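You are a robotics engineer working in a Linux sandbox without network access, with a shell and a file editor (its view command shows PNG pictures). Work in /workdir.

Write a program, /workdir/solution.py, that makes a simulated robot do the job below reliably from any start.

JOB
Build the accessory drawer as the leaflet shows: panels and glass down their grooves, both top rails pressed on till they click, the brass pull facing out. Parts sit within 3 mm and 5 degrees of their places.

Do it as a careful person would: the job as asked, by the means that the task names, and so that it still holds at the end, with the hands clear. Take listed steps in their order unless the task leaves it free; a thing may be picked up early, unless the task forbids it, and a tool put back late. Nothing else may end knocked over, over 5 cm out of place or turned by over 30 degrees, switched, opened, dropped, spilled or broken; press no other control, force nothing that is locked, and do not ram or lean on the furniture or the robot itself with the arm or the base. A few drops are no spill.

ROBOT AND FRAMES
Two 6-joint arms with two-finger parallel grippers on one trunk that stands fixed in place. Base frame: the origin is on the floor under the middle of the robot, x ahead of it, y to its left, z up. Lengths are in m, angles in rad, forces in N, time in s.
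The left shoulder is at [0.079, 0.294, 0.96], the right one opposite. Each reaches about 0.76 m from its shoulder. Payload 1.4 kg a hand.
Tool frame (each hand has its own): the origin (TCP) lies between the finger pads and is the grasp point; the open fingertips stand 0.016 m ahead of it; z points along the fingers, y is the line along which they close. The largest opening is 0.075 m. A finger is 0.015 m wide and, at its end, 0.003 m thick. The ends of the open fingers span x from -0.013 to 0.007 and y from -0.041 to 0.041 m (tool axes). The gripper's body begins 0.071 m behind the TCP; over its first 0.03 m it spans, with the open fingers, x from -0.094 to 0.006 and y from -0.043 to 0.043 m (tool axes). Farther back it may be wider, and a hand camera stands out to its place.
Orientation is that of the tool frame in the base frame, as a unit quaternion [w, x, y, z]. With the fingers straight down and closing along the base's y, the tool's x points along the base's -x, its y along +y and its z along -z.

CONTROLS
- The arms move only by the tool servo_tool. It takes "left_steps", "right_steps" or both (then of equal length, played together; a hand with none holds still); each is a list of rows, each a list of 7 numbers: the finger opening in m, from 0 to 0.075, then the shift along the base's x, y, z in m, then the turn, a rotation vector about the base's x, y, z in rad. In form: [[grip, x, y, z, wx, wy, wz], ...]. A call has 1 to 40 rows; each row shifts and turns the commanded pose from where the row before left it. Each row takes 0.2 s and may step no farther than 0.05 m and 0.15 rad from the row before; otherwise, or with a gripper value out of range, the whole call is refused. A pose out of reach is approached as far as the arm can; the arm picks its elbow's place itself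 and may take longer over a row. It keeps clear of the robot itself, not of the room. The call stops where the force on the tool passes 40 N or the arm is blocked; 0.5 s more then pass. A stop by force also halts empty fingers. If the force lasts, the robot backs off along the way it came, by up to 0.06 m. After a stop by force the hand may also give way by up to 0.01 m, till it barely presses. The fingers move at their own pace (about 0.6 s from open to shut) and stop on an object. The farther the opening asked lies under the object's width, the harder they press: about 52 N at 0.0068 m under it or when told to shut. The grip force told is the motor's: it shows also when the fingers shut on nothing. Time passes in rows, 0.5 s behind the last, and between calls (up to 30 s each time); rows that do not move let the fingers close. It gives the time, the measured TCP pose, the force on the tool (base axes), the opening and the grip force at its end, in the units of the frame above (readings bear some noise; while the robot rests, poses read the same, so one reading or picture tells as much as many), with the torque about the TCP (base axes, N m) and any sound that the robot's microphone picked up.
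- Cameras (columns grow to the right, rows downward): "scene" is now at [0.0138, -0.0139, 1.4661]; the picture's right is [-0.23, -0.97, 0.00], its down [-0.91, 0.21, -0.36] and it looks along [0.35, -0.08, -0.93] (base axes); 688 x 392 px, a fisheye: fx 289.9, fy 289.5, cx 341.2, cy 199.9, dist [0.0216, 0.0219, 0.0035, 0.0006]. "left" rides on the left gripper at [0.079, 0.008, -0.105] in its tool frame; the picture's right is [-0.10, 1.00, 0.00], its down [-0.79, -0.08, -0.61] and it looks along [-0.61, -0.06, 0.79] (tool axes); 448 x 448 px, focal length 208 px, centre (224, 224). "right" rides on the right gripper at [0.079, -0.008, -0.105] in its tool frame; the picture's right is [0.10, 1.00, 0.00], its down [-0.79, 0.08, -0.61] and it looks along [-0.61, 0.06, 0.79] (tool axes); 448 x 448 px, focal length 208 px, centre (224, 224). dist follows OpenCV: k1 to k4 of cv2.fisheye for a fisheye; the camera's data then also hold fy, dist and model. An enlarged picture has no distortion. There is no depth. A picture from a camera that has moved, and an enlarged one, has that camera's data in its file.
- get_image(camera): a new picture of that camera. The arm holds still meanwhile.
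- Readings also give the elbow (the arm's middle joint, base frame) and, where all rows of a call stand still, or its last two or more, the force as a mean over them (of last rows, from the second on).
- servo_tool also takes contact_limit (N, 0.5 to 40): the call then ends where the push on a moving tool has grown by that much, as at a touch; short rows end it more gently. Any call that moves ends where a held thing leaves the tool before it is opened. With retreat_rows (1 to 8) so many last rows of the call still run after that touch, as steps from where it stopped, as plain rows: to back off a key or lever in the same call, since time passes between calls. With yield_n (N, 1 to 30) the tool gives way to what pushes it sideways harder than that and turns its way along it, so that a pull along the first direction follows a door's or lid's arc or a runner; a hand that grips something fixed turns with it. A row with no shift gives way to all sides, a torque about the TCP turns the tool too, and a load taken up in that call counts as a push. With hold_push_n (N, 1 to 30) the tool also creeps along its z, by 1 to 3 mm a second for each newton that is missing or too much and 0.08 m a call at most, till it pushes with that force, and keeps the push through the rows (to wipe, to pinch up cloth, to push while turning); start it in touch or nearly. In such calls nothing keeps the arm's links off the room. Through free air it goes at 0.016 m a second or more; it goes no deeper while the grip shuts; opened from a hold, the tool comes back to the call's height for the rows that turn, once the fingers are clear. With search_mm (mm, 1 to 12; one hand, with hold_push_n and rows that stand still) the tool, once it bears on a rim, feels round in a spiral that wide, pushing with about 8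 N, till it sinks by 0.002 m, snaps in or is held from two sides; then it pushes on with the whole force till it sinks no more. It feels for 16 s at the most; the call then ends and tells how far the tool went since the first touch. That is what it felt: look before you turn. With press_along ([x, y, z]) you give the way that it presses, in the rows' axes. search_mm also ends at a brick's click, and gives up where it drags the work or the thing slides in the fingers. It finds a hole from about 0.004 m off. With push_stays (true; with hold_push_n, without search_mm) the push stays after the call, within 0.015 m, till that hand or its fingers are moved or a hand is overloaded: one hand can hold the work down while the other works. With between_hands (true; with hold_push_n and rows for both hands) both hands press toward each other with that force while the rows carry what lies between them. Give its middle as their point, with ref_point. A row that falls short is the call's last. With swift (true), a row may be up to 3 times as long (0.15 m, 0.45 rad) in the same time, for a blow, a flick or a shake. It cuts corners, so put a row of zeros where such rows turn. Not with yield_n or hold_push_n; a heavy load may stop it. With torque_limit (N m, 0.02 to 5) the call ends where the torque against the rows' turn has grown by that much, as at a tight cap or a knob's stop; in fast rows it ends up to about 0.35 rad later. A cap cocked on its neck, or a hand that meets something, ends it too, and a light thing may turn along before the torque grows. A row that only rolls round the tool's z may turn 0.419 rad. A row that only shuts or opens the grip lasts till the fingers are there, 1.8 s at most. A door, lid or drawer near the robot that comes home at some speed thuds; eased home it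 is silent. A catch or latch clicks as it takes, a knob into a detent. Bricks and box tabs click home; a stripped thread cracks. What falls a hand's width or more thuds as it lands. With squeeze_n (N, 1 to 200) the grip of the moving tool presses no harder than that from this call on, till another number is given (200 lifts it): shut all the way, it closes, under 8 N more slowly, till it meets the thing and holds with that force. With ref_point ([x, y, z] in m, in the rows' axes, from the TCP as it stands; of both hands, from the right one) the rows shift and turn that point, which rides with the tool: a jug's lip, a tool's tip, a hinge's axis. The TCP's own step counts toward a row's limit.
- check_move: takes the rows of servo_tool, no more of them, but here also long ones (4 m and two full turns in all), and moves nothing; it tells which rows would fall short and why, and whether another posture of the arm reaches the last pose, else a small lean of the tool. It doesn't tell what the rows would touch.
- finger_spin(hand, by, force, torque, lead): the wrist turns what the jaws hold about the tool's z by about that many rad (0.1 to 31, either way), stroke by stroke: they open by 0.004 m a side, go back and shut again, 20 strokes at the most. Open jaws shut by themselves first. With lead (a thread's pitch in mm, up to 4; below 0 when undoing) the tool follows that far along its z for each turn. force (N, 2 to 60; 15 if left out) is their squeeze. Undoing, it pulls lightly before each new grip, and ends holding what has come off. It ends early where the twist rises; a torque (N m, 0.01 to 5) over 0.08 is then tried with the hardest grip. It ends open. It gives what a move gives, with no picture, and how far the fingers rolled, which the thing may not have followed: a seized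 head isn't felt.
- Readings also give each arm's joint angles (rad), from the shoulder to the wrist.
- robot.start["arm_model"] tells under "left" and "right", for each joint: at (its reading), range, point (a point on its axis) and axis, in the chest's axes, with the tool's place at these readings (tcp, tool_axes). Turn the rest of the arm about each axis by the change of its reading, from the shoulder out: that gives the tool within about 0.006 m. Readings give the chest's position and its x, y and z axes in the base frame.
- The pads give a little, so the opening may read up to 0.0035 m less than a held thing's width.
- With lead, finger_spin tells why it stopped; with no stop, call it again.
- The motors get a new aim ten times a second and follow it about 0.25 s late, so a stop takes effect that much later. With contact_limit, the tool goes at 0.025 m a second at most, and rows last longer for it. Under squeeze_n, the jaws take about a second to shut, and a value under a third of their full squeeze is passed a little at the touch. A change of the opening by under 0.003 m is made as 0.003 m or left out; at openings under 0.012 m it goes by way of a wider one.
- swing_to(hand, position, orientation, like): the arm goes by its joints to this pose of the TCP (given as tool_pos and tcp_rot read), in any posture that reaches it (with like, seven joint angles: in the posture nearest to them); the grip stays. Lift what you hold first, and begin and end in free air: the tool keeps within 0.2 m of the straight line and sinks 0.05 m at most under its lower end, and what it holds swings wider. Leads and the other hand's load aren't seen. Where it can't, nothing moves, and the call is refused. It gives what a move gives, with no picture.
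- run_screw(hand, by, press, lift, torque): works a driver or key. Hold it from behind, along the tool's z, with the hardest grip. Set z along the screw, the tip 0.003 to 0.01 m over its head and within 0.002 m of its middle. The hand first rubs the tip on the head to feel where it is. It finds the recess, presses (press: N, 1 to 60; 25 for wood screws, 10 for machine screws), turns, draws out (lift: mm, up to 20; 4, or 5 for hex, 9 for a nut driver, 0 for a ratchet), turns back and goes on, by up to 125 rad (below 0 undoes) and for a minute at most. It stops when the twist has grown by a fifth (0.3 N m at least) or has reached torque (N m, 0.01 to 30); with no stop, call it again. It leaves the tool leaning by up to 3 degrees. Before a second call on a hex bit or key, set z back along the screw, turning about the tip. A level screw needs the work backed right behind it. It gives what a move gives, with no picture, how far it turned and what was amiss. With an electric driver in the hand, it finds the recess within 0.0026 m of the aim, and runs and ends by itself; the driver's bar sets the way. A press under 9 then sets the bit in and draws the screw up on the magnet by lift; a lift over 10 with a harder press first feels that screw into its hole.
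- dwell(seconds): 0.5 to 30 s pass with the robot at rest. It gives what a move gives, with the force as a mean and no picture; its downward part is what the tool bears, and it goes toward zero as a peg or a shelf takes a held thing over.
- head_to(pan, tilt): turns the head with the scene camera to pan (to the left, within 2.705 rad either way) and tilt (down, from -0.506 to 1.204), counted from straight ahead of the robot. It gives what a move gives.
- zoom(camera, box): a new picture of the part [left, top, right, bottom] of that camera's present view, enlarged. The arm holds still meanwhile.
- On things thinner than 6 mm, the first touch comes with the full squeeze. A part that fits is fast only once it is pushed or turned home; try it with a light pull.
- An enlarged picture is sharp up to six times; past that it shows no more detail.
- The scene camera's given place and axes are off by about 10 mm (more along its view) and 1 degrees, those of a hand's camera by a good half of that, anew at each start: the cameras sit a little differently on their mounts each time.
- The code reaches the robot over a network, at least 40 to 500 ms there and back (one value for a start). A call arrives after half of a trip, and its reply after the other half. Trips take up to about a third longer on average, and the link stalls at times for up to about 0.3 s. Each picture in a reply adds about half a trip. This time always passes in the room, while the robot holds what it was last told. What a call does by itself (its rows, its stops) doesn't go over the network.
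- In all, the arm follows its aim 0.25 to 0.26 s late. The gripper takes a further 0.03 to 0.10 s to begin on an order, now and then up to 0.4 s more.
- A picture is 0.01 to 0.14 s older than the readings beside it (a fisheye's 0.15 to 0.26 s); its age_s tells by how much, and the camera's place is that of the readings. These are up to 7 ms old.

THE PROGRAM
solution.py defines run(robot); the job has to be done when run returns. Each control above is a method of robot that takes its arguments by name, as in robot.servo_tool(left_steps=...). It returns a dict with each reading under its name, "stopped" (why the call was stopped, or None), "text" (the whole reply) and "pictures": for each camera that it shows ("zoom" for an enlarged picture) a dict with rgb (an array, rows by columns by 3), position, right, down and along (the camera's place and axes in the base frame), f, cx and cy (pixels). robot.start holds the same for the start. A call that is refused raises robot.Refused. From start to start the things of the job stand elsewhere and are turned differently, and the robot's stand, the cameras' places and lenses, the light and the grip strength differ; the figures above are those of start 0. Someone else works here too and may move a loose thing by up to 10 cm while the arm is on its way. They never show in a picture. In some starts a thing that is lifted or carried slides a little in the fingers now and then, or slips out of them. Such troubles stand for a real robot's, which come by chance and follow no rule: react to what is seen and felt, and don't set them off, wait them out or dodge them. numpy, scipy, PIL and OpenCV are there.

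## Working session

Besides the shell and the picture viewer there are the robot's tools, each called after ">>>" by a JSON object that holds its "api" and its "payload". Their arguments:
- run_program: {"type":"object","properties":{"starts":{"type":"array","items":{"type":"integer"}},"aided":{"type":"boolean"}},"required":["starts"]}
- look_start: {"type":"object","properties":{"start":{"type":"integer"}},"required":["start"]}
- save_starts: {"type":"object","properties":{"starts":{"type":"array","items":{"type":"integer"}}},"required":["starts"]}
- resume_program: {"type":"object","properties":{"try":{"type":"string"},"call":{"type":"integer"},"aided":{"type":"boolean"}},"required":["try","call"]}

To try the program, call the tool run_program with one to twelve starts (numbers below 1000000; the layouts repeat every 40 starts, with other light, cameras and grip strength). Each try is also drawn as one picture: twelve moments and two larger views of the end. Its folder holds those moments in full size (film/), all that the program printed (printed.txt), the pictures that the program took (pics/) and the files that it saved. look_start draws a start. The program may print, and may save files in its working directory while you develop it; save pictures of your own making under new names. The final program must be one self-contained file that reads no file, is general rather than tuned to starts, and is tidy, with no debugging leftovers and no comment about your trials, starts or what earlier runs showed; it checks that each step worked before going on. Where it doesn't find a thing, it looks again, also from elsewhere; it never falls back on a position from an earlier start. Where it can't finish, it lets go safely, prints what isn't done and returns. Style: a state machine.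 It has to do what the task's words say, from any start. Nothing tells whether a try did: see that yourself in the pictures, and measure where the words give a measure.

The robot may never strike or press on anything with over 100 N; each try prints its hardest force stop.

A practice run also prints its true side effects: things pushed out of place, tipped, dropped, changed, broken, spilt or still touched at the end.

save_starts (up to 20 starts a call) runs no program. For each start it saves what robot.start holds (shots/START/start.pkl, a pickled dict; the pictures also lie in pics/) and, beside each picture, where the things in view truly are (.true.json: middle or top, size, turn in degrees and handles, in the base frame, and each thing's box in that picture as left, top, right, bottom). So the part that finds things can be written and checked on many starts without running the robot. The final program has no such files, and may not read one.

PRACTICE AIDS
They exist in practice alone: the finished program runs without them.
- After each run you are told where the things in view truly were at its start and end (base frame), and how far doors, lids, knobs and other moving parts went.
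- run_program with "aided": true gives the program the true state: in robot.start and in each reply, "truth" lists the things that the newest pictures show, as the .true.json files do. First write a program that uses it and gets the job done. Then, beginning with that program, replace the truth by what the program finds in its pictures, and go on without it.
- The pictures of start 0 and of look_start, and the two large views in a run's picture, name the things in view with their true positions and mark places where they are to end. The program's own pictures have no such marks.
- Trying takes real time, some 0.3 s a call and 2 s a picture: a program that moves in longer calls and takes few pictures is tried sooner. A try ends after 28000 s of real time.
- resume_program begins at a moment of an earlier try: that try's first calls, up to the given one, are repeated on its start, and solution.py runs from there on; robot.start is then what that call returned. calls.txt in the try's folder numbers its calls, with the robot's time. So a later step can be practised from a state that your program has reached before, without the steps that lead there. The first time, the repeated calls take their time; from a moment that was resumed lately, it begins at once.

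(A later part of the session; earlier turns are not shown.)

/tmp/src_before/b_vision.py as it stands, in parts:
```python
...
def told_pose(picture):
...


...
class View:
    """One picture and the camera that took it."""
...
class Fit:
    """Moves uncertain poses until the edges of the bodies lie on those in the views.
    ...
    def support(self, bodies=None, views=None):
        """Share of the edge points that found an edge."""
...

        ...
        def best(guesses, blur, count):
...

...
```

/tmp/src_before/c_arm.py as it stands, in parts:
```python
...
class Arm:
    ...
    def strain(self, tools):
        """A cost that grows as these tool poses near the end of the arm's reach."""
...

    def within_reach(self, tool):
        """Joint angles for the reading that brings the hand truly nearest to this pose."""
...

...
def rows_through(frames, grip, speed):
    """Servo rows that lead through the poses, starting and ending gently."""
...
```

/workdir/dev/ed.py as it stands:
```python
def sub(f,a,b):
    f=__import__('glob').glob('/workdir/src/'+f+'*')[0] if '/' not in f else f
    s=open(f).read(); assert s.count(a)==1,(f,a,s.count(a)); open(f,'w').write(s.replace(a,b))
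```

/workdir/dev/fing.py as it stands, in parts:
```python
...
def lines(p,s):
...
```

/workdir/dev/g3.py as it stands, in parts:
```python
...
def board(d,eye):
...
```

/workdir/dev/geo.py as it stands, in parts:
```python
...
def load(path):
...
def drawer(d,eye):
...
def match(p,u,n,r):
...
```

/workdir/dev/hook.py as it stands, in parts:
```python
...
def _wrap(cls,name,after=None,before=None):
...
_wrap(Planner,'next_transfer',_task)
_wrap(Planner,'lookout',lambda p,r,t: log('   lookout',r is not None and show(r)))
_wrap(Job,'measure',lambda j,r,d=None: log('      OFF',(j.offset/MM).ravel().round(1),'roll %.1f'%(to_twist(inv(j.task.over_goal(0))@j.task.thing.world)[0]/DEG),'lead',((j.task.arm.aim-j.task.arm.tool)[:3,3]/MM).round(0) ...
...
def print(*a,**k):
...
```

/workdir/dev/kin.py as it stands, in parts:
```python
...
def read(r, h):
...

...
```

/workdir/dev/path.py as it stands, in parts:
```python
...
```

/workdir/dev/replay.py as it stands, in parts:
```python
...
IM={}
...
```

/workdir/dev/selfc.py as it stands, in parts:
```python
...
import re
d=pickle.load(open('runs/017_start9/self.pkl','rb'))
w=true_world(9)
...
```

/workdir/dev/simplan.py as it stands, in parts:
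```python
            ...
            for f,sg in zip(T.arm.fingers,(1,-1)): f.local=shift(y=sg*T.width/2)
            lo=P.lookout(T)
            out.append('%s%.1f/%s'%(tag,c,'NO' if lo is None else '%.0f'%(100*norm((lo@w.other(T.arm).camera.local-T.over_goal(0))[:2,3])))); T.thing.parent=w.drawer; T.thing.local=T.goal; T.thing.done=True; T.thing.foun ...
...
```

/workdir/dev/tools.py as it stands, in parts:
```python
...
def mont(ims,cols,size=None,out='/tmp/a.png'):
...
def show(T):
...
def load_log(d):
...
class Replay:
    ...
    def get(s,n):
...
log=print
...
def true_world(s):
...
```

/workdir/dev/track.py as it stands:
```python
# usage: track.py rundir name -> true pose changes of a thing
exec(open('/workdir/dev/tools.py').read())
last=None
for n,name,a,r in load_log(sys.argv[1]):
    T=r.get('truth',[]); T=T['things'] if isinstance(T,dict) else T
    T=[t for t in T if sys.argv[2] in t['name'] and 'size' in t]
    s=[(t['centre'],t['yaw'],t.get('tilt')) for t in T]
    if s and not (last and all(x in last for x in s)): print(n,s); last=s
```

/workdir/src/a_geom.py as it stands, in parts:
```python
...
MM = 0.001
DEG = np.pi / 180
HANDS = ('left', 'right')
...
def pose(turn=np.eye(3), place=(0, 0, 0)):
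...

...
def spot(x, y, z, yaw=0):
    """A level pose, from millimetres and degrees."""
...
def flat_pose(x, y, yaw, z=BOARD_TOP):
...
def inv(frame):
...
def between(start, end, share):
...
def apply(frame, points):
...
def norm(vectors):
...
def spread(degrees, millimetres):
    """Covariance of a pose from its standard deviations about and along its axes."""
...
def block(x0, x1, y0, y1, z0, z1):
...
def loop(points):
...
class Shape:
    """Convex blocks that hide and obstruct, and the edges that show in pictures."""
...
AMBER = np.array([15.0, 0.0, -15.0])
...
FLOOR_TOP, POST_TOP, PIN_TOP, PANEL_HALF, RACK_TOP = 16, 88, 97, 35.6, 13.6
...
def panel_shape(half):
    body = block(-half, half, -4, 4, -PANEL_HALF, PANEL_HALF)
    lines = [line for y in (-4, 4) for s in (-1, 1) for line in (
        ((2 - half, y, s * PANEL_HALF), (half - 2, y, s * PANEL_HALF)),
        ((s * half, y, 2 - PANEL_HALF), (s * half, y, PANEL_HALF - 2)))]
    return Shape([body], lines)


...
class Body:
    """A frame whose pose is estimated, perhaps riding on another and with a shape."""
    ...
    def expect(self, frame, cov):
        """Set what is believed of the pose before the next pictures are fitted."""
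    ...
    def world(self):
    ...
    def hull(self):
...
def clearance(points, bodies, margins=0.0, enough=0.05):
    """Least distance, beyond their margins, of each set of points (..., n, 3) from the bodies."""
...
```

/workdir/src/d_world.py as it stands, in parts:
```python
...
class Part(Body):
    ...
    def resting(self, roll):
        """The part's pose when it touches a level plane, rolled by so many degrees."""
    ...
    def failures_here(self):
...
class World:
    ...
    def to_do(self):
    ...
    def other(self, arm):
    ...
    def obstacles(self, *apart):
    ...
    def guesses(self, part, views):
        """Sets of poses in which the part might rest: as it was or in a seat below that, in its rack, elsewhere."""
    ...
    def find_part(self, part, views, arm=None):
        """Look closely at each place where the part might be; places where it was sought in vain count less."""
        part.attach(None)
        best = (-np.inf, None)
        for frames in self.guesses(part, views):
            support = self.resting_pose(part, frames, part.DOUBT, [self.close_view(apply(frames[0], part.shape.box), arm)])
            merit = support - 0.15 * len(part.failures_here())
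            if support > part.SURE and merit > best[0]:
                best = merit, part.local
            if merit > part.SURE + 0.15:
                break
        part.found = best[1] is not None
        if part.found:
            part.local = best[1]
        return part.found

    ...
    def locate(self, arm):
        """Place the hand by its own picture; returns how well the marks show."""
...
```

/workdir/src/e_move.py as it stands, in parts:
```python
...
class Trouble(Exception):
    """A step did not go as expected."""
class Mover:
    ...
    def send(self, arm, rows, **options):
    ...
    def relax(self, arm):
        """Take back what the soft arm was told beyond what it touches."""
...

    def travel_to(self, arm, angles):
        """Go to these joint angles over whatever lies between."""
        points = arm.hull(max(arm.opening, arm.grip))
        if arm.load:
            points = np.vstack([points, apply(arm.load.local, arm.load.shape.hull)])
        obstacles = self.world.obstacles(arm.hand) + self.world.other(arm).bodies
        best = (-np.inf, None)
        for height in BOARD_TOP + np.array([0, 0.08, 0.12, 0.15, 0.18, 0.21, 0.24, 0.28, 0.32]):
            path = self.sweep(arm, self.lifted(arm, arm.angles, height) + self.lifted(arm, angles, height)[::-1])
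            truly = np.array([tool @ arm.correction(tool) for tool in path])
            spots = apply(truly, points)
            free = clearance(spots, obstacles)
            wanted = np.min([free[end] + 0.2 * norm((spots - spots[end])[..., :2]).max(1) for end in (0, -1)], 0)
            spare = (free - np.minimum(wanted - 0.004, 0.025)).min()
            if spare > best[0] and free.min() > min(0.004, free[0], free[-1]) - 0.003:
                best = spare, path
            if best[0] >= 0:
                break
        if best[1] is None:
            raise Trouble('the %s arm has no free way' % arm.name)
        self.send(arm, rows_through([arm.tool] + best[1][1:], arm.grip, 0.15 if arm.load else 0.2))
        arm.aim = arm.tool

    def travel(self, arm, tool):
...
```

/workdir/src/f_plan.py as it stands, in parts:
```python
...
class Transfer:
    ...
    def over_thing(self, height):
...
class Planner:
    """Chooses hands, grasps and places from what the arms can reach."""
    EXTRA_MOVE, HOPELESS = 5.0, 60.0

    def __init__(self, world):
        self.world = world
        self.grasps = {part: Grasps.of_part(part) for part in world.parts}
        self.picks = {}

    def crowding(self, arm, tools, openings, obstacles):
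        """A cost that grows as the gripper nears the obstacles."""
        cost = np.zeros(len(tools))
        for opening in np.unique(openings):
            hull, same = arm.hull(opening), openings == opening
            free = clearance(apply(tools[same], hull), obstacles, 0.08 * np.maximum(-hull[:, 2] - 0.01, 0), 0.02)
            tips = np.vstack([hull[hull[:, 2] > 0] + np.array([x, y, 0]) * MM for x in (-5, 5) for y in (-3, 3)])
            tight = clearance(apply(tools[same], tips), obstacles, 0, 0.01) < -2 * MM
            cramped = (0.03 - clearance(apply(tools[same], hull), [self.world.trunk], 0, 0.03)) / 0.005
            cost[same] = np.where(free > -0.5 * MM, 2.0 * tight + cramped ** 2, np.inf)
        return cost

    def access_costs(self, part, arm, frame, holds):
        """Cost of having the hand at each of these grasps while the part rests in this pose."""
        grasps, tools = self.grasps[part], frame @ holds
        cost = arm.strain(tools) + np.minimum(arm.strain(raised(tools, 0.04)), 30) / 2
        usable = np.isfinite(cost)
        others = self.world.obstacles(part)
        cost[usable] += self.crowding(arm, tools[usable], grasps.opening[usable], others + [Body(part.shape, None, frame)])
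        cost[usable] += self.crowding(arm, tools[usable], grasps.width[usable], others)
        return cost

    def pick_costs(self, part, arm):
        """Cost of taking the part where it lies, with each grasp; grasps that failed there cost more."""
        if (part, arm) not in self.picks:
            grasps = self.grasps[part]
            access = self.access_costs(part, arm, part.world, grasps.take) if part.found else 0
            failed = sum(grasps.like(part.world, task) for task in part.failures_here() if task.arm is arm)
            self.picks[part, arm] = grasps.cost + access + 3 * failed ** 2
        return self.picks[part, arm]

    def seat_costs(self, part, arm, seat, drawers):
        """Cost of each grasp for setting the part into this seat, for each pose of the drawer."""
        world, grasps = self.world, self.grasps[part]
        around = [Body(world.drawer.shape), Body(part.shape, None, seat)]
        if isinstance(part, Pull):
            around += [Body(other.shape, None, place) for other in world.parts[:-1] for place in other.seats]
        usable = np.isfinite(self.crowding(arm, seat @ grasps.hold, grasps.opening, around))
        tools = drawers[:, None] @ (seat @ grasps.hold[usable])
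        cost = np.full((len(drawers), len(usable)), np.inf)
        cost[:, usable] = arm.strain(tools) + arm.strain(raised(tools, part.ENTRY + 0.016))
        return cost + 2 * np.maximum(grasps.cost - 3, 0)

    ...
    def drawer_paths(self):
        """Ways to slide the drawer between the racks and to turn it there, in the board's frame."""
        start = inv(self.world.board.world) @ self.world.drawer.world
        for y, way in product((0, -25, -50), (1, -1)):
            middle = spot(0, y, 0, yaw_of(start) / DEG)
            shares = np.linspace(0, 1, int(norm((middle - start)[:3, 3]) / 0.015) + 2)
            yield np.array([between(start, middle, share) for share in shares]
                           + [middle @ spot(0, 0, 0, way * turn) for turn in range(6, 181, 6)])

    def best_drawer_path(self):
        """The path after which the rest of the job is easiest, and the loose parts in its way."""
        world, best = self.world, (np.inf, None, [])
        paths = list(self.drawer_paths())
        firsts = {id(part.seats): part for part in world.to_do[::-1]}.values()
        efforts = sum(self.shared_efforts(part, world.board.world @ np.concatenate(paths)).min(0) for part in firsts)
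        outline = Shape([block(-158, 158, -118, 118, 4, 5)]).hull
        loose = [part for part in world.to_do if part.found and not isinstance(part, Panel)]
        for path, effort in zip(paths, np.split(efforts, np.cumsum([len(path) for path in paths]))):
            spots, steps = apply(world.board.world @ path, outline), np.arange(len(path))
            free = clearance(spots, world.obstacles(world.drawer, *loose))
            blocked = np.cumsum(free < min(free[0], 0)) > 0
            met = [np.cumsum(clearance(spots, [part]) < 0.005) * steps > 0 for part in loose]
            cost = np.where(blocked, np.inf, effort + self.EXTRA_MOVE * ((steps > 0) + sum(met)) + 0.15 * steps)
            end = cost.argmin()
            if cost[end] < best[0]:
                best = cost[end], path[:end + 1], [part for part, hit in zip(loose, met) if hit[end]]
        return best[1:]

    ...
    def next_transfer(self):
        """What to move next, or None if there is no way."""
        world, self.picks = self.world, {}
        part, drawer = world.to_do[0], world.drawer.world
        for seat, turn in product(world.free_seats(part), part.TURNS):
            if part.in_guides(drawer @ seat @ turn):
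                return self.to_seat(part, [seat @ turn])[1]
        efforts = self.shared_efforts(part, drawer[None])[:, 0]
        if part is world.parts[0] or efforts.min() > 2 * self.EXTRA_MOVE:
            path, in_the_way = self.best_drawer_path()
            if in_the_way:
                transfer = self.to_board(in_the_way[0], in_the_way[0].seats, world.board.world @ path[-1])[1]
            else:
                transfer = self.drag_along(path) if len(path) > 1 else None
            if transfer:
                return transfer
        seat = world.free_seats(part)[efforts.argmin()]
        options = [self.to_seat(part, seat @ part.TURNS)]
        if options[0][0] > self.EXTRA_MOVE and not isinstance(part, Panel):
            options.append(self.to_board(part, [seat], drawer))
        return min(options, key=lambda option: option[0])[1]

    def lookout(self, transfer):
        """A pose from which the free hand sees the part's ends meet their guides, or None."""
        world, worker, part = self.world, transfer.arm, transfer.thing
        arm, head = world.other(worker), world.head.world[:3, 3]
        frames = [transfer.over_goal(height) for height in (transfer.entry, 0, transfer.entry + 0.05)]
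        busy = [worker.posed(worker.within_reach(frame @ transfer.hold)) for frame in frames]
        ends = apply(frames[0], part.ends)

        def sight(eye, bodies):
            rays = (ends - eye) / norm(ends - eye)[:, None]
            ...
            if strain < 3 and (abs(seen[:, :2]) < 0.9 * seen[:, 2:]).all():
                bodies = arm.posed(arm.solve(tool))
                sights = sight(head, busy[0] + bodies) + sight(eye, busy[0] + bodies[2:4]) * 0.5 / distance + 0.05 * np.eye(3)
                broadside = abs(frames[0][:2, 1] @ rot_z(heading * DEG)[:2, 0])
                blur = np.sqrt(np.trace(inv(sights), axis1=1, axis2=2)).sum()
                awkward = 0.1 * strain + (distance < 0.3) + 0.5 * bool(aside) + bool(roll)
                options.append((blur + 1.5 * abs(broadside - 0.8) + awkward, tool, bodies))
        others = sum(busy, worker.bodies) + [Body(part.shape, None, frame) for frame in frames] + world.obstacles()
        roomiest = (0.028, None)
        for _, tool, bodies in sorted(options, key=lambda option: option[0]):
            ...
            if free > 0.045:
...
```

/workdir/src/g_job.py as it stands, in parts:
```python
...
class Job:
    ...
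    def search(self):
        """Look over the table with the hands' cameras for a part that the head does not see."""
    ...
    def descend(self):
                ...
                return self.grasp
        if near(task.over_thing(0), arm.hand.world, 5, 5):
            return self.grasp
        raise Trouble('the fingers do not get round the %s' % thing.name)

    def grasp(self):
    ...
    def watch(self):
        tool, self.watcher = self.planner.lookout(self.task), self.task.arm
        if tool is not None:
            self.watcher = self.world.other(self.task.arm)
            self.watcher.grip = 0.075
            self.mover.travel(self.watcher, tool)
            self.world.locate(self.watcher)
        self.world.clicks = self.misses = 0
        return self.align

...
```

View /tmp/a.png

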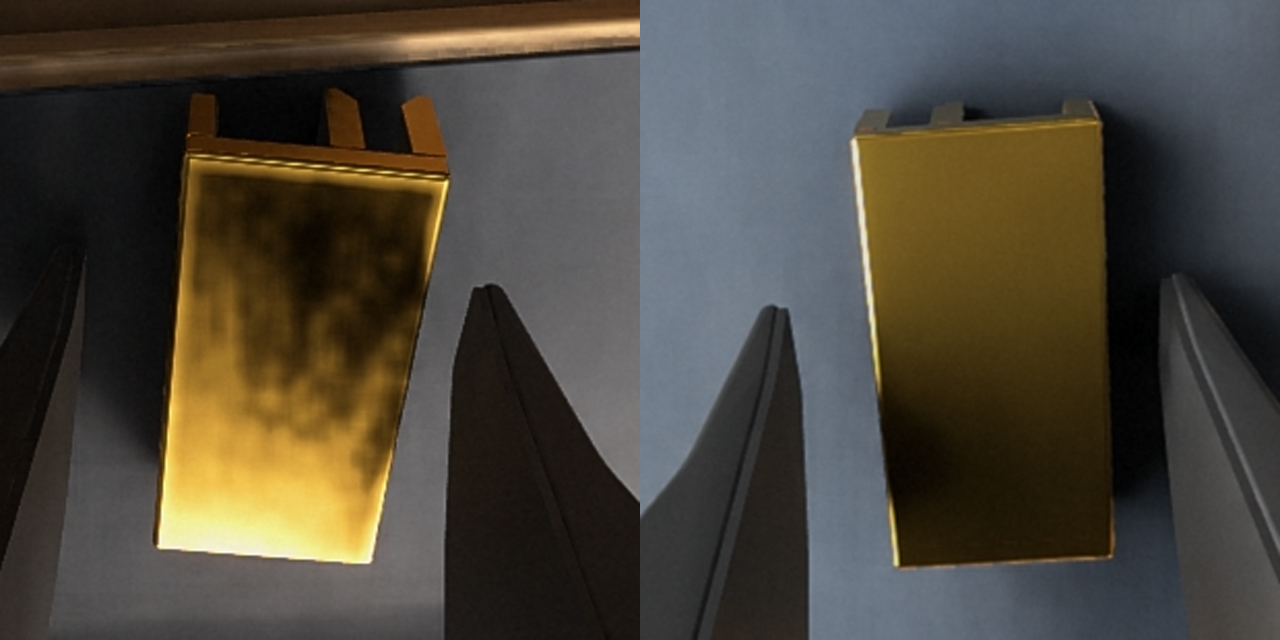

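```bash
cd /workdir && export OMP_NUM_THREADS=1 && cat > dev/pulldim.py <<'E'
exec(open('/workdir/dev/tools.py').read())
import re
def shape(a,b,c):
    # a: inset of long top edges, b: inset of end loops in x, c: inset of end loop's outline
    o=np.array([(-12.5, -4.7), (-12.5, 9), (12.5, 9), (12.5, -9), (10.9, -9), (9.2, -6.6), (9.2, 5.4),(4.6, 5.4), (4.6, -6.6), (2.9, -9), (1.2, -9), (1.2, 5.4), (-9.5, 5.4), (-9.5, -4.7)])
    d=np.roll(o,-1,0)-o; d/=norm(d)[:,None]; n=d[:,::-1]*[1,-1]; m=n+np.roll(n,1,0); m/= (m*n).sum(1)[:,None]
    near,far=([(x,y,z) for y,z in o+c*m] for x in (-24+b,24-b))
    longs=[((-24,y,z),(24,y,z)) for y,z in (o+a*m)[:4]]
    k=max(a,c)
    blocks = [block(-24+b, 24-b, y0+k, y1-k, z+k, 9-k) for y0, y1, z in ((-12.5, 12.5, 5.4), (-12.5, -9.5, -4.7), (1.2, 4.6, -6.6), (9.2, 12.5, -6.6), (1.2, 2.9, -9), (10.9, 12.5, -9))]
    return Shape(blocks,loop(near)+loop(far)+longs,AMBER)
C=[]
for f in sorted(glob.glob('runs/01[568]*/dbg.txt')):
    if 'start1/' in f: continue
    R=Replay(os.path.dirname(f)); last=None
    for l in open(f):
        m=re.match(r'\s+(\d+) best brass pull .*\((.*) \| y(.*) p(.*) r(.*)\)',l)
        if not m or R.log[int(m[1])][2].get('camera') not in HANDS: continue
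        p=list(R.get(int(m[1]))['pictures'].values())[0]
        T=pose(Rotation.from_euler('ZYX',[float(m[k]) for k in (3,4,5)],degrees=True).as_matrix(),np.array(m[2].split(),float)*MM)
        if last is not None and near(last,T,20,8): continue
        last=T
        cam=Body(None,None,told_pose(p)); v=View(p,cam); b=Body(shape(0,0,0))
        L=inv(cam.world)@T; z=norm(L[:3,3]); r=np.array([(224-p['cx'])/p['f'],(224-p['cy'])/p['f'],1]); L[:3,3]=r/norm(r)*z
        b.expect(cam.world@L,spread(4,6)); s=Fit([v],[b],[b],[]).search().support()
        if s>0.65: C.append((f[5:16],m[1],v,b.world,T[2,3]))
print([c[:2] for c in C])
for abc in [(0,0,0),(.15,0,0),(.15,.15,.15),(.3,0,0),(.3,.15,.15),(.2,0,.1),(.3,0,.15),(.25,-.2,0.1)]:
    sh=shape(*abc); S=[];Z=[]
    for _,_,v,T,z in C:
        b=Body(sh); b.expect(T,spread(3,5)); S.append(Fit([v],[b],[b],[]).search(2).support()); Z.append((z+b.world[2,3]-T[2,3])/MM-756.3)
    print(abc,'%.3f'%np.mean(S),np.round(Z,1))
E
python3 dev/pulldim.py
```

```text
[('015_start5/', '350'), ('015_start7/', '458'), ('016_start3/', '317'), ('016_start3/', '339'), ('016_start8/', '359'), ('016_start8/', '390'), ('018_start10', '405'), ('018_start11', '340'), ('018_start12', '39'), ('018_start6/', '438'), ('018_start6/', '470'), ('018_start9/', '381'), ('018_start9/', '411')]
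(0, 0, 0) 0.871 [-1.  -2.4 -6.5 -0.6  0.4 -3.5 -3.4 -2.9 -5.8 -3.4 -3.2 -2.3 -3.4]
(0.15, 0, 0) 0.894 [ 1.2 -1.  -4.8  2.2 -0.3 -3.1 -1.3 -1.3 -4.2 -2.9 -2.   0.1 -2. ]
(0.15, 0.15, 0.15) 0.868 [ 0.9 -0.6 -4.5  2.6  2.1 -3.1 -1.3 -1.1 -3.9 -2.  -1.4 -0.4 -1.8]
(0.3, 0, 0) 0.888 [ 2.7 -2.2 -3.4  3.4  0.7 -1.9  0.9  0.2 -2.2 -3.7 -0.5  1.4 -0.6]
(0.3, 0.15, 0.15) 0.883 [ 3.1  0.7 -2.9  3.9  1.3 -1.2  0.9  0.5 -2.2 -0.  -0.7  1.9 -0.4]
(0.2, 0, 0.1) 0.893 [ 1.8 -0.5 -4.1  2.7  0.1 -2.5 -0.6 -0.7 -3.4 -0.9 -1.5  0.6 -1.5]
(0.3, 0, 0.15) 0.884 [ 2.8 -1.9 -3.1  3.6  0.8 -1.4  0.9  0.3 -2.2 -0.5 -0.   1.5 -0.3]
(0.25, -0.2, 0.1) 0.895 [ 1.9 -2.7 -4.   2.7 -0.1 -2.1  0.4 -0.4 -2.6 -4.9 -0.7  0.5 -0.9]
```

```bash
cd /workdir && export OMP_NUM_THREADS=1 && python3 - <<'E'
exec(open('/workdir/dev/tools.py').read())
L=load_log('runs/018_start1')
for n in (144,148,152,156,160,162):
    r=L[n][3]; print(n,L[n][1],r['right_tool_pos'],r['right_contact_force'],r['left_tool_pos'],r['left_contact_force'])
E
python3 dev/track.py runs/018_start1 side | head -12;  python3 dev/replay.py runs/018_start1 3 420 151 155
```

```text
144 servo_tool [0.2574, -0.3566, 0.9682] [-1.2, -1.9, 0.3] [0.3758, -0.1442, 0.882] [-6.6, 9.1, -2.1]
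148 servo_tool [0.2573, -0.3566, 0.9682] [-0.9, -0.8, 0.3] [0.3757, -0.1451, 0.818] [0.2, -1.4, 1.7]
152 servo_tool [0.2573, -0.3565, 0.9681] [-0.3, -0.7, -0.3] [0.3758, -0.1453, 0.8175] [0.7, -1.9, 4.4]
156 servo_tool [0.2573, -0.3565, 0.9681] [0.1, -0.4, 0.8] [0.3758, -0.1454, 0.8169] [-0.8, -0.2, 6.0]
160 servo_tool [0.2573, -0.3565, 0.968] [-0.5, -0.5, 0.4] [0.3767, -0.1447, 0.8177] [-0.8, -0.2, -1.2]
162 servo_tool [0.2573, -0.3565, 0.968] [-0.5, -1.0, 0.2] [0.3782, -0.1464, 0.8691] [-0.7, 2.4, -0.6]
0 [([0.458, 0.181, 0.784], -89.0, 0), ([0.457, 0.246, 0.784], -89.0, 0)]
120 [([0.458, 0.18, 0.784], -89.0, 0), ([0.457, 0.246, 0.784], -89.0, 0)]
121 [([0.452, 0.181, 0.811], -89.0, 1), ([0.457, 0.246, 0.784], -89.0, 0)]
124 [([0.373, -0.158, 0.903], -117.0, 0), ([0.457, 0.246, 0.784], -89.0, 0)]
132 [([0.374, -0.158, 0.875], -116.0, 0), ([0.457, 0.246, 0.784], -89.0, 0)]
133 [([0.374, -0.159, 0.875], -116.0, 0), ([0.457, 0.246, 0.784], -89.0, 0)]
136 [([0.373, -0.157, 0.872], -116.0, 0), ([0.457, 0.246, 0.784], -89.0, 0)]
140 [([0.374, -0.158, 0.877], -116.0, 0), ([0.457, 0.246, 0.784], -89.0, 0)]
144 [([0.374, -0.158, 0.865], -116.0, 1), ([0.457, 0.246, 0.784], -89.0, 0)]
148 [([0.374, -0.159, 0.8], -117.0, 1), ([0.457, 0.246, 0.784], -89.0, 0)]
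156 [([0.374, -0.159, 0.8], -117.0, 0), ([0.457, 0.246, 0.784], -89.0, 0)]
161 [([0.374, -0.16, 0.8], -117.0, 0), ([0.457, 0.246, 0.784], -89.0, 0)]
end (156, 'servo_tool')
```

View /tmp/a.png

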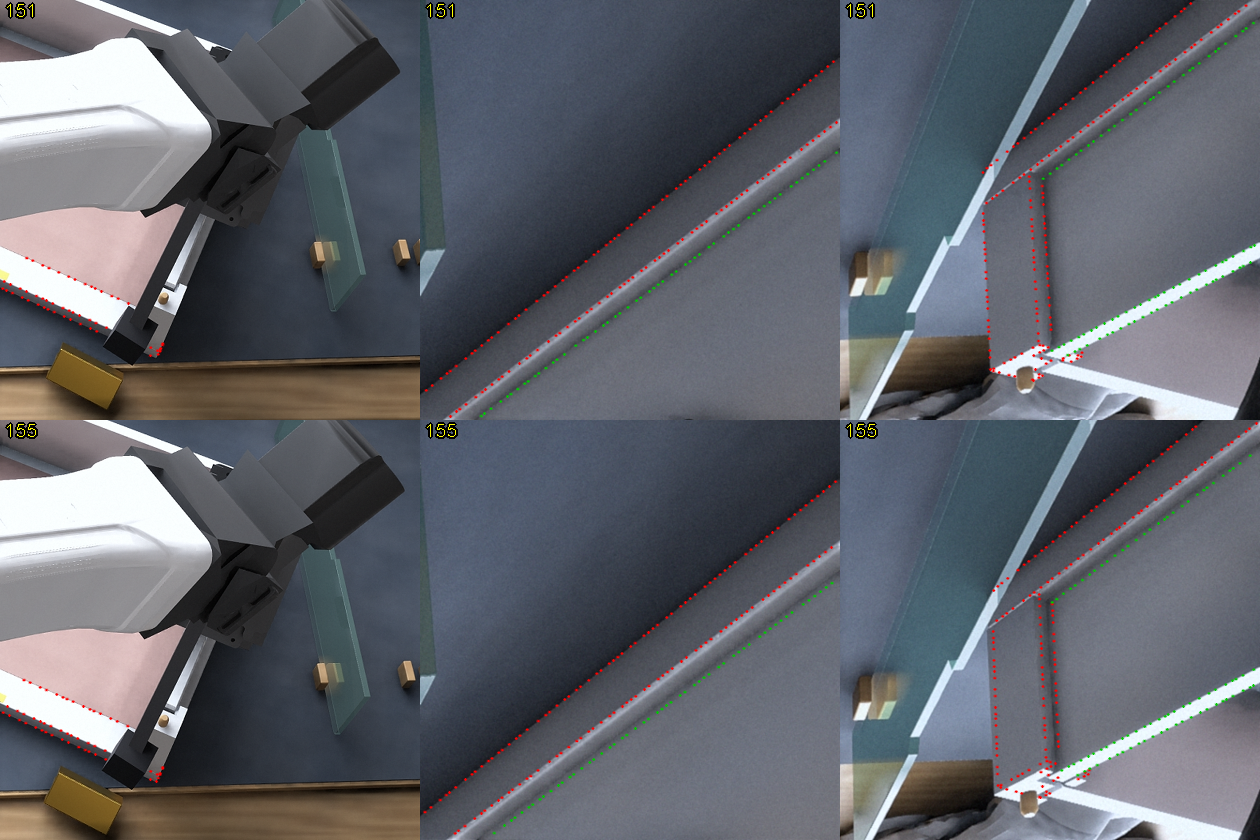

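```bash
cd /workdir && export OMP_NUM_THREADS=1 && grep -n -A4 "lookout" runs/018_start1/dbg.txt | sed -n 7,12p | cut -c1-150; python3 - <<'E'
exec(open('/workdir/dev/tools.py').read())
R=Replay('runs/018_start1')
for n in range(126,136): print(n,R.log[n][1],R.log[n][2].get('box'),R.log[n][2].get('camera'))
ims=[list(R.get(n)['pictures'].values())[0]['rgb'][...,::-1].copy() for n in (128,130,131) if R.log[n][3].get('pictures')]
mont(ims,3,400)
E
grep -n "seen\[" runs/018_start1/solution.py
```

```text
101:   lookout (234.4 -231.2 943.6 | y-150.0 p53.0 r180.0)
102-   128 obs r[-1.0 -2.9 0.4|-2.9 -10.3 -11.3] M 76
103-128 199s ALIGN
104-   131 obs r[-1.0 -2.7 0.4|-3.4 -9.9 -10.5] M 94/95/92 T 00/85/90 d[0.2 0.4 -0.4|-1.4 -0.8 0.6]
105-      OFF [ -0.6   1.3 104.4  -0.7  -0.6 103.2] roll 0.5 lead [ 0. -0.  0.] inhand [0.5 -0.1 -0.1|-0.4 -0.7 -0.5]
--
126 zoom [281, 118, 433, 270] scene
127 servo_tool None None
128 get_image None right
129 zoom [349, 137, 467, 255] scene
130 zoom [250, 0, 448, 198] right
131 zoom [300, 129, 396, 225] right
132 servo_tool None None
133 zoom [348, 143, 464, 259] scene
134 zoom [278, 0, 448, 170] right
135 zoom [299, 112, 397, 210] right
412:        seen[seen] = ~ray_hits(self.camera.world[:3, 3], points[seen], self.blocks_in_sight(bodies))
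1668:            return seen[:, None, None] * (np.eye(3) - rays[:, :, None] * rays[:, None])
1678:            if strain < 3 and (abs(seen[:, :2]) < 0.9 * seen[:, 2:]).all():
```

View /tmp/a.png

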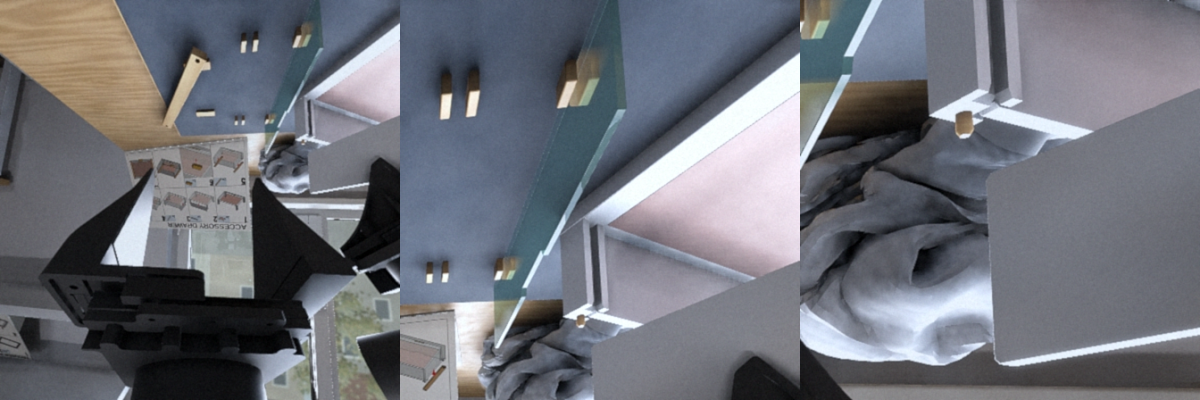

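```bash
cd /workdir && export OMP_NUM_THREADS=1 && python3 - <<'E'
exec(open('/workdir/dev/tools.py').read())
for d in sorted(glob.glob('runs/018*'))+sorted(glob.glob('runs/016_start[368]')):
    L=load_log(d)
    for n,name,a,r in L:
        if name=='servo_tool' and ('reach' in r.get('text','') or 'short' in r.get('text','')): print(d,n,r['text'][:260].split('\n')[0])
E
python3 dev/path.py runs/018_start1 127 | tail -14
```

```text
runs/018_start1 127 time_s: 199.3
runs/018_start10 352 time_s: 546.7
runs/016_start3 315 time_s: 407.0
runs/016_start3 318 time_s: 409.0
runs/016_start3 320 time_s: 411.0
runs/016_start3 322 time_s: 412.8
runs/016_start3 324 time_s: 414.5
runs/016_start3 326 time_s: 416.3
(256.0 -325.8 965.9 | y178.7 p45.7 r177.8) hand 50 None [-0.17 -0.85  2.3   0.95 -0.13 -0.12]
(254.8 -305.9 961.7 | y-175.2 p47.2 r178.1) hand 50 None [-0.09 -0.9   2.34  0.93 -0.14 -0.13]
(252.0 -286.4 957.4 | y-169.0 p48.6 r178.4) hand 50 None [ 0.   -0.94  2.38  0.91 -0.15 -0.14]
(247.6 -267.4 952.9 | y-162.7 p50.1 r178.8) hand 50 None [ 0.09 -0.98  2.41  0.88 -0.16 -0.15]
(241.7 -248.9 948.3 | y-156.4 p51.6 r179.4) hand 50 None [ 0.18 -1.02  2.45  0.86 -0.17 -0.16]
(237.0 -237.0 945.1 | y-152.2 p52.5 r179.8) hand 50 None [ 0.24 -1.05  2.48  0.85 -0.18 -0.16]
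(234.4 -231.2 943.6 | y-150.0 p53.0 r180.0) hand 50 None [ 0.27 -1.06  2.49  0.84 -0.19 -0.17]
CRASH f before: before(s,*a,**k)
               ~~~~~~^^^^^^^^^^
  File "/workdir/dev/path.py", line 12, in pre
    _bi.print(R.log[N][3]['text'][:200], R.log[N][3]['time_s']-R.log[N-1][3]['time_s'])
                                                               ~~~~~~~~~~~~~^^^^^^^^^^
KeyError: 'time_s'
```

```bash
cd /workdir && export OMP_NUM_THREADS=1 && python3 - <<'E'
exec(open('/workdir/dev/tools.py').read())
for d,n in (('runs/018_start1',127),('runs/018_start10',352)):
    r=load_log(d)[n][3]; print({k:v for k,v in r.items() if 'reach' in k or 'joint angles' in k})
E
grep -B1 -A2 "^   353 " runs/018_start10/dbg.txt | cut -c1-150; grep -c . runs/018_start10/dbg.txt; grep -E "TASK|lookout" runs/018_start10/dbg.txt | cut -c1-150; python3 dev/track.py runs/018_start6 brass | head -8; python3 dev/track.py runs/018_start9 brass | head -16
```

```text
{'left_joint angles': [1.005, 0.834, 0.0, 0.925, 0.892, 1.847, 0.408], 'right_joint angles': [-0.346, -0.785, 0.0, 2.464, 0.759, 1.459, -0.105], 'right hand out of reach, approached as far as the arm can': "row 12 (row 12: the arm would meet the robot's body; short by 0.016 m and 0.087 rad)"}
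{'left_joint angles': [1.121, 0.473, 0.0, 1.562, 1.114, 1.562, -0.447], 'right_joint angles': [0.466, -0.967, 0.0, 2.363, 1.035, 1.829, 0.215], 'right hand out of reach, approached as far as the arm can': "row 14 (row 14: the arm would meet the robot's body; short by 0.007 m and 0.035 rad)"}
   lookout (110.9 -179.0 977.4 | y-120.0 p53.0 r-180.0)
   353 obs r[0.5 0.7 0.1|7.1 2.5 -2.1] M 83
353 547s ALIGN
   356 obs r[0.5 0.6 0.1|7.5 2.9 -1.8] M 84/96/96 T 94/87/93 d[-1.1 0.3 0.4|-2.3 0.7 -1.6]
372
TASK back panel right to drawer floor take (-1.9 0.0 22.6 | y180.0 p7.0 r180.0) goal (0.0 99.0 51.6 | y180.0 p0.0 r0.0) ()
   lookout (279.5 21.1 952.1 | y120.0 p53.0 r180.0)
TASK first side panel left to drawer floor take (-0.0 0.0 22.0 | y180.0 p0.0 r180.0) goal (139.0 0.0 51.6 | y90.0 p0.0 r0.0) ()
   lookout (162.4 -202.2 968.3 | y-105.0 p53.0 r180.0)
TASK second side panel left to drawer floor take (-24.2 0.0 22.5 | y180.0 p35.0 r180.0) goal (-139.0 0.0 51.6 | y90.0 p0.0 r0.0) ()
   lookout (412.6 -147.5 913.9 | y-120.0 p63.0 r-180.0)
TASK glass pane right to drawer floor take (-20.7 0.0 23.1 | y180.0 p21.0 r180.0) goal (0.0 -99.0 51.6 | y180.0 p0.0 r0.0) ()
   lookout (254.4 275.3 978.3 | y120.0 p53.0 r180.0)
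TASK first top rail right to drawer floor take (-22.5 0.0 12.7 | y180.0 p28.0 r180.0) goal (-139.0 0.0 94.0 | y-90.0 p0.0 r0.0) ()
   lookout (333.0 151.3 949.3 | y135.0 p63.0 r180.0)
TASK second top rail left to drawer floor take (-0.0 0.0 11.8 | y180.0 p0.0 r180.0) goal (139.0 0.0 94.0 | y90.0 p0.0 r0.0) ()
   lookout (110.9 -179.0 977.4 | y-120.0 p53.0 r-180.0)
TASK brass pull left to drawer floor take (-16.9 0.0 14.1 | y-0.0 p-7.0 r180.0) goal (0.0 -105.9 75.8 | y0.0 p0.0 r0.0) ()
TASK brass pull left to drawer floor take (-16.9 0.0 14.1 | y-0.0 p-7.0 r180.0) goal (0.0 -105.9 75.8 | y0.0 p0.0 r0.0) ()
TASK brass pull left to drawer floor take (-1.9 0.0 14.1 | y-0.0 p-7.0 r180.0) goal (0.0 -105.9 75.8 | y0.0 p0.0 r0.0) ()
   lookout (401.9 -41.1 935.2 | y-75.0 p53.0 r180.0)
0 [([0.51, 0.288, 0.756], -113.0, 16)]
364 [([0.511, 0.288, 0.756], -113.0, 16)]
451 [([0.511, 0.287, 0.756], -113.0, 16)]
452 [([0.508, 0.288, 0.774], -113.0, 15)]
456 [([0.525, 0.268, 0.756], -99.0, 16)]
501 [([0.526, 0.268, 0.756], -99.0, 16)]
510 [([0.519, 0.267, 0.775], -100.0, 15)]
514 [([0.403, -0.06, 0.868], -120.0, 1)]
0 [([0.233, 0.098, 0.756], 18.0, 16)]
391 [([0.232, 0.098, 0.756], 17.0, 16)]
392 [([0.231, 0.097, 0.781], 17.0, 15)]
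396 [([0.341, -0.33, 0.798], 0.0, 19)]
400 [([0.34, -0.333, 0.766], -1.0, 18)]
401 [([0.34, -0.334, 0.757], -1.0, 18)]
402 [([0.34, -0.334, 0.756], -1.0, 16)]
418 [([0.34, -0.333, 0.756], -1.0, 16)]
419 [([0.333, -0.33, 0.757], 4.0, 7)]
420 [([0.333, -0.332, 0.756], 4.0, 16)]
443 [([0.329, -0.332, 0.787], 4.0, 16)]
447 [([0.515, -0.149, 0.87], 79.0, 1)]
451 [([0.515, -0.149, 0.869], 79.0, 1)]
458 [([0.516, -0.143, 0.849], 80.0, 1)]
464 [([0.513, -0.142, 0.84], 80.0, 0)]
470 [([0.514, -0.142, 0.84], 80.0, 0)]
```

```bash
cd /workdir && export OMP_NUM_THREADS=1 && python3 - <<'E'
import pickle,re,collections
d=pickle.load(open('runs/017_start9/self.pkl','rb'))
print(collections.Counter(re.sub(r'[\d.]+','N',m) for x in d for m in re.findall(r'\(row \d+: ([^;]*)',x[3]['text'])))
exec(open('dev/ed.py').read())
sub('a_',"[(-12.5, -4.7), (-12.5, 9), (12.5, 9), (12.5, -9),","[(-12.4, -4.7), (-12.25, 8.75), (12.25, 8.75), (12.4, -9),")
sub('a_','''    return Shape([body], lines)
''','''    return Shape([body], lines + lines[1::2])
''')
sub('e_','''    def travel_to(self, arm, angles):
        """Go to these joint angles over whatever lies between."""
''','''    def route(self, arm, angles):
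        """Rows that lead to these joint angles over whatever lies between, or None."""
''')
sub('e_','''        if best[1] is None:
            raise Trouble('the %s arm has no free way' % arm.name)
        self.send(arm, rows_through([arm.tool] + best[1][1:], arm.grip, 0.15 if arm.load else 0.2))
        arm.aim = arm.tool
''','''        return best[1] and rows_through([arm.tool] + best[1][1:], arm.grip, 0.15 if arm.load else 0.2)

    def can_travel(self, arm, tool):
        """Whether there is a way to this pose on which the robot does not meet itself."""
        rows = self.route(arm, arm.within_reach(tool))
        return rows and 'would meet' not in self.world.robot.check_move(**{arm.name + '_steps': rows[:40]})['text']

    def travel_to(self, arm, angles):
        rows = self.route(arm, angles)
        if not rows:
            raise Trouble('the %s arm has no free way' % arm.name)
        self.send(arm, rows)
        arm.aim = arm.tool
''')
sub('f_','''    def lookout(self, transfer):
        """A pose from which the free hand sees the part's ends meet their guides, or None."""''','''    def lookouts(self, transfer):
        """Poses from which the free hand sees the part's ends meet their guides, the best first."""''')
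s=open('src/f_plan.py').read()
a=s.index('        roomiest = (0.028, None)')
s=s[:a]+'''        cramped = []
        for _, tool, bodies in sorted(options, key=lambda option: option[0]):
            free = clearance(np.vstack([body.hull for body in bodies[:4] + bodies[5:]]), others)
            if free > 0.045:
                yield tool
            elif free > 0.03:
                cramped.append(tool)
        yield from cramped
'''
open('src/f_plan.py','w').write(s)
sub('g_','''        tool, self.watcher = self.planner.lookout(self.task), self.task.arm
        if tool is not None:
            self.watcher = self.world.other(self.task.arm)
            self.watcher.grip = 0.075
            self.mover.travel(self.watcher, tool)
            self.world.locate(self.watcher)
''','''        """Bring the free hand's camera to where it sees the part go in."""
        self.watcher, free = self.task.arm, self.world.other(self.task.arm)
        free.grip = 0.075
        for tool in self.planner.lookouts(self.task):
            if self.mover.can_travel(free, tool):
                self.watcher = free
                self.mover.travel(free, tool)
                self.world.locate(free)
                break
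''')
sub('dev/hook.py',"_wrap(Planner,'lookout',lambda p,r,t: log('   lookout',r is not None and show(r)))","_wrap(Mover,'can_travel',lambda m,r,a,t: log('   lookout',r and show(t)))")
sub('dev/simplan.py',"lo=P.lookout(T)","lo=next(P.lookouts(T),None)")
sub('g_','''        if near(task.over_thing(0), arm.hand.world, 5, 5):
            return self.grasp
        raise Trouble('the fingers do not get round the %s' % thing.name)
''','''        if not near(task.over_thing(0), arm.hand.world, 5, 6.5):
            raise Trouble('the fingers do not get round the %s' % thing.name)
        self.mover.relax(arm)
        return self.grasp
''')
sub('f_',"2.0 * tight + cramped ** 2, np.inf)","2.0 * tight + cramped ** 2 + np.maximum(1.5 - free / MM, 0), np.inf)")
sub('d_','''        for frames in self.guesses(part, views):
''','''        for rank, frames in enumerate(self.guesses(part, views)):
''')
sub('d_',"merit = support - 0.15 * len(part.failures_here())","merit = support - 0.15 * len(part.failures_here()) - 0.04 * rank")
sub('d_',"if merit > part.SURE + 0.15:","if merit > max(part.SURE + 0.1, 0.6):")
# access beside the built drawer
sub('f_','''    def access_costs(self, part, arm, frame, holds):''','''    def access_costs(self, part, arm, frame, holds, *apart):''')
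sub('f_',"        others = self.world.obstacles(part)\n","        others = self.world.obstacles(part, *apart)\n")
sub('f_','''    def pick_costs(self, part, arm):''','''    def pick_costs(self, part, arm, *apart):''')
sub('f_','''        if (part, arm) not in self.picks:''','''        if (part, arm, apart) not in self.picks:''')
sub('f_',"part.world, grasps.take) if part.found","part.world, grasps.take, *apart) if part.found")
sub('f_',"self.picks[part, arm] = grasps","self.picks[part, arm, apart] = grasps")
sub('f_','''        return self.picks[part, arm]
''','''        return self.picks[part, arm, apart]

    def later_picks(self, part, arm, drawers):
        """Cost of taking the part with each grasp once the drawer's walls stand, for each pose of the drawer."""
        if isinstance(part, Panel) or not part.found or part is self.world.to_do[0] and len(drawers) == 1:
            return np.tile(self.pick_costs(part, arm), (len(drawers), 1))
        grasps, costs = self.grasps[part], np.tile(self.pick_costs(part, arm, self.world.drawer), (len(drawers), 1))
        usable = np.flatnonzero(np.isfinite(costs[0]))
        points = apply(part.world @ grasps.take[usable], arm.hull(grasps.opening.max())[::5])
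        for cost, frame in zip(costs, drawers):
            walls = [Body(self.WALLS, None, frame)]
            if len(usable) and clearance(part.hull, walls, 0, 0.1) < 0.09:
                cost[usable[clearance(points, walls) < 0.003]] = np.inf
        return costs
''')
sub('f_',"    EXTRA_MOVE, HOPELESS = 5.0, 60.0\n","    EXTRA_MOVE, HOPELESS = 5.0, 60.0\n    WALLS = Shape([block(-150, 150, -110, 110, 0, POST_TOP + 12)])\n")
E
grep -n "def effort" -A24 src/f_plan.py | head -5
```

```text
Counter({"the arm would meet the robot's body": 405, 'joint N at its end (N is at the shoulder)': 7})
136:    def effort(self, part, seat, drawers):
137-        """Least cost of seating the part, at once or after a change of grasp, for each pose of the drawer."""
138-        best = np.full(len(drawers), self.HOPELESS)
139-        for arm, turn in product(self.world.arms, part.TURNS):
140-            picks = self.pick_costs(part, arm)
```

```bash
cd /workdir && export OMP_NUM_THREADS=1 && python3 - <<'E'
exec(open('dev/ed.py').read())
s=open('src/f_plan.py').read()
a=s.index('    def later_picks'); b=s.index('    def seat_costs')
s=s[:a]+'''    def least_pick(self, part, *apart):
        return min(self.pick_costs(part, arm, *apart).min(initial=self.HOPELESS) for arm in self.world.arms)

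    def hindered(self, part, drawers):
        """For each pose of the drawer, whether its walls would be in the way of all good grasps on the part."""
        grasps, drawer = self.grasps[part], self.world.drawer
        limit = self.least_pick(part, drawer) + self.EXTRA_MOVE
        hands = np.array([apply(part.world @ grasps.take[k], arm.hull(grasps.opening[k])[::5]) for arm in self.world.arms
                          for k in np.flatnonzero(self.pick_costs(part, arm, drawer) < limit)] or [part.hull])
        walls = [[Body(self.WALLS, None, frame)] for frame in drawers]
        return np.array([clearance(part.hull, wall, 0, 0.1) < 0.09 and clearance(hands, wall).max() < 0.008 for wall in walls])

'''+s[b:]
open('src/f_plan.py','w').write(s)
sub('f_','''            picks = self.pick_costs(part, arm)
            if np.isfinite(picks).any():''','''            picks = self.pick_costs(part, arm, self.world.drawer)
            if np.isfinite(picks).any():''')
sub('f_','''            met = [np.cumsum(clearance(spots, [part]) < 0.005) * steps > 0 for part in loose]
            cost = np.where(blocked, np.inf, effort + self.EXTRA_MOVE * ((steps > 0) + sum(met)) + 0.15 * steps)
''','''            met = [(np.cumsum(clearance(spots, [part]) < 0.005) * steps > 0) | self.hindered(part, world.board.world @ path)
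                   for part in loose]
            clearing = sum(hit * (self.EXTRA_MOVE + self.least_pick(part) - self.least_pick(part, world.drawer))
                           for part, hit in zip(loose, met))
            cost = np.where(blocked, np.inf, effort + clearing + self.EXTRA_MOVE * (steps > 0) + 0.15 * steps)
''')
sub('f_',"product((0, -25, -50), (1, -1))","product((25, 0, -25, -50), (1, -1))")
sub('f_',"or efforts.min() > 2 * self.EXTRA_MOVE:","or max(efforts.min(), self.least_pick(part)) > 2 * self.EXTRA_MOVE:")
E
dev/mk; (python3 dev/simplan.py 0 1 3 8 9 12 > /tmp/p1.txt &  python3 - <<'E' > /tmp/p2.txt; wait); cat /tmp/p1.txt /tmp/p2.txt
exec(open('dev/tools.py').read())
w=true_world(1); P=Planner(w); p=w.parts[6]; G=P.grasps[p]
w.drawer.local=flat_pose(.434,-.039,-116*DEG)
for q,k in zip(w.parts[:6],(0,0,1,0,0,1)): q.parent=w.drawer; q.local=q.seats[k]; q.done=True
for T0 in (flat_pose(.246,-.062,-115*DEG,.740)@p.resting(-90),flat_pose(.35,.3,-115*DEG)@p.resting(-90),flat_pose(.35,.3,-115*DEG)@p.resting(90),flat_pose(.35,.3,-115*DEG)@p.resting(180)):
    p.local=T0; P.picks={}
    for a in w.arms:
        c=P.pick_costs(p,a); k=np.flatnonzero(np.isfinite(c))
        print('  ',a.name,[(int(np.degrees(np.arcsin(-(p.world@G.take[i])[2,0]))),int(c[i])) for i in k])
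    t=P.next_transfer(); print(t and (t.thing.name,show(t.over_thing(0)),show(t.goal) if t.goal.ndim==2 else ''))
E
```

```text
0 DRAGR 6>-36,y0(l7) R3.0/36 L1.4/29 L2.1/36 R1.2/29 STAGEL rail(9.8) L2.0/36 R0.2/29 L0.6/36 39s
1 DRAGL 2>-22,y25(l0) R1.8/29 L2.7/31 L0.5/28 R0.2/36 L0.3/28 R0.0/29 STAGER pull(11.8) R0.8/36 43s
3 DRAGR -0>42,y0(l0) R4.5/36 R1.5/29 L1.2/28 R0.0/28 L0.0/28 R0.3/29 R1.2/28 35s
8 R0.5/29 L2.0/29 L0.1/28 R0.1/29 L1.4/29 R0.0/34 DRAGL 106>100,y-50(l0) L4.5/24 25s
9 R0.0/36 R1.4/29 L0.3/29 R0.7/36 L0.3/29 R0.0/28 STAGER pull(2.3) R1.0/29 38s
12 STAGER pull(0.6) DRAGL 171>147,y-50(l0) R0.1/34 L0.3/28 L1.4/28 R0.3/29 L0.3/29 R0.0/29 R0.8/29 48s
   left []
   right []
None
   left [(-11, 11), (-5, 10), (0, 9), (6, 10), (12, 10)]
   right []
None
   left [(-12, 11), (-5, 10), (0, 9), (5, 10), (12, 10)]
   right []
('brass pull', '(347.7 301.1 772.2 | y155.0 p12.0 r-180.0)', '(-350.0 -45.0 11.4 | y90.0 p0.0 r38.0)')
   left []
   right []
None
```

```bash
cd /workdir && export OMP_NUM_THREADS=1 && cat > dev/t1.py <<'E'
exec(open('dev/tools.py').read())
w=true_world(1); P=Planner(w); p=w.parts[6]; G=P.grasps[p]
w.drawer.local=flat_pose(.434,-.039,-116*DEG)
for q,k in zip(w.parts[:6],(0,0,1,0,0,1)): q.parent=w.drawer; q.local=q.seats[k]; q.done=True
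F=w.board.world@spot(320,-135,0,20)
for T0 in (flat_pose(.246,-.062,-115*DEG,.740)@p.resting(-90),F@p.resting(-90),F@p.resting(90),F@p.resting(180)):
    p.local=T0; P.picks={}; print(show(inv(w.board.world)@T0))
    for a in w.arms:
        c=P.pick_costs(p,a); k=np.flatnonzero(np.isfinite(c))
        print('  ',a.name,[(int(np.degrees(np.arcsin(-(p.world@G.take[i])[2,0]))),int(c[i])) for i in k])
        T=p.world@G.take; st=np.isfinite(a.strain(T))
        o=lambda obs: np.isfinite(P.crowding(a,T,G.opening,obs))
        print('     ',st.sum(),[(st&o([w.table,b])).sum() for b in (w.table,w.trunk,w.board,w.drawer)])
    t=P.next_transfer(); print(t and (t.thing.name,show(t.over_thing(0)),show(t.goal) if t.goal.ndim==2 else ''))
E
python3 dev/t1.py
```

```text
(24.7 -186.6 4.5 | y-26.0 p0.0 r-90.0)
   left []
      17 [np.int64(15), np.int64(3), np.int64(14), np.int64(8)]
   right []
      41 [np.int64(28), np.int64(8), np.int64(22), np.int64(17)]
None
(320.0 -135.0 12.5 | y20.0 p0.0 r-90.0)
   left []
      0 [np.int64(0), np.int64(0), np.int64(0), np.int64(0)]
   right [(-35, 8), (-29, 8), (-23, 8), (-17, 8), (-11, 8), (-5, 8), (0, 8), (6, 8), (12, 8), (18, 13), (24, 30)]
      21 [np.int64(17), np.int64(12), np.int64(16), np.int64(17)]
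('brass pull', '(307.3 -354.6 771.5 | y-159.0 p-24.0 r180.0)', '(350.0 -135.0 13.0 | y-90.0 p0.0 r-22.0)')
(320.0 -135.0 12.5 | y20.0 p0.0 r90.0)
   left []
      0 [np.int64(0), np.int64(0), np.int64(0), np.int64(0)]
   right [(-36, 8), (-30, 8), (-23, 8), (-18, 8), (-12, 8), (-5, 8), (0, 8), (5, 8), (12, 8), (17, 13), (23, 30)]
      99 [np.int64(17), np.int64(12), np.int64(16), np.int64(17)]
('brass pull', '(300.4 -357.2 772.2 | y-159.0 p12.0 r180.0)', '(350.0 -135.0 11.4 | y-90.0 p0.0 r38.0)')
(320.0 -135.0 9.0 | y20.0 p0.0 r180.0)
   left []
      0 [np.int64(0), np.int64(0), np.int64(0), np.int64(0)]
   right [(-36, 9), (-29, 8), (-24, 8), (-18, 8), (-12, 8), (-6, 8), (0, 8), (6, 8), (12, 8), (17, 13), (24, 30)]
      21 [np.int64(15), np.int64(11), np.int64(15), np.int64(15)]
('brass pull', '(307.3 -354.6 768.0 | y-159.0 p-24.0 r180.0)', '(350.0 -135.0 14.7 | y-90.0 p0.0 r-108.0)')
```

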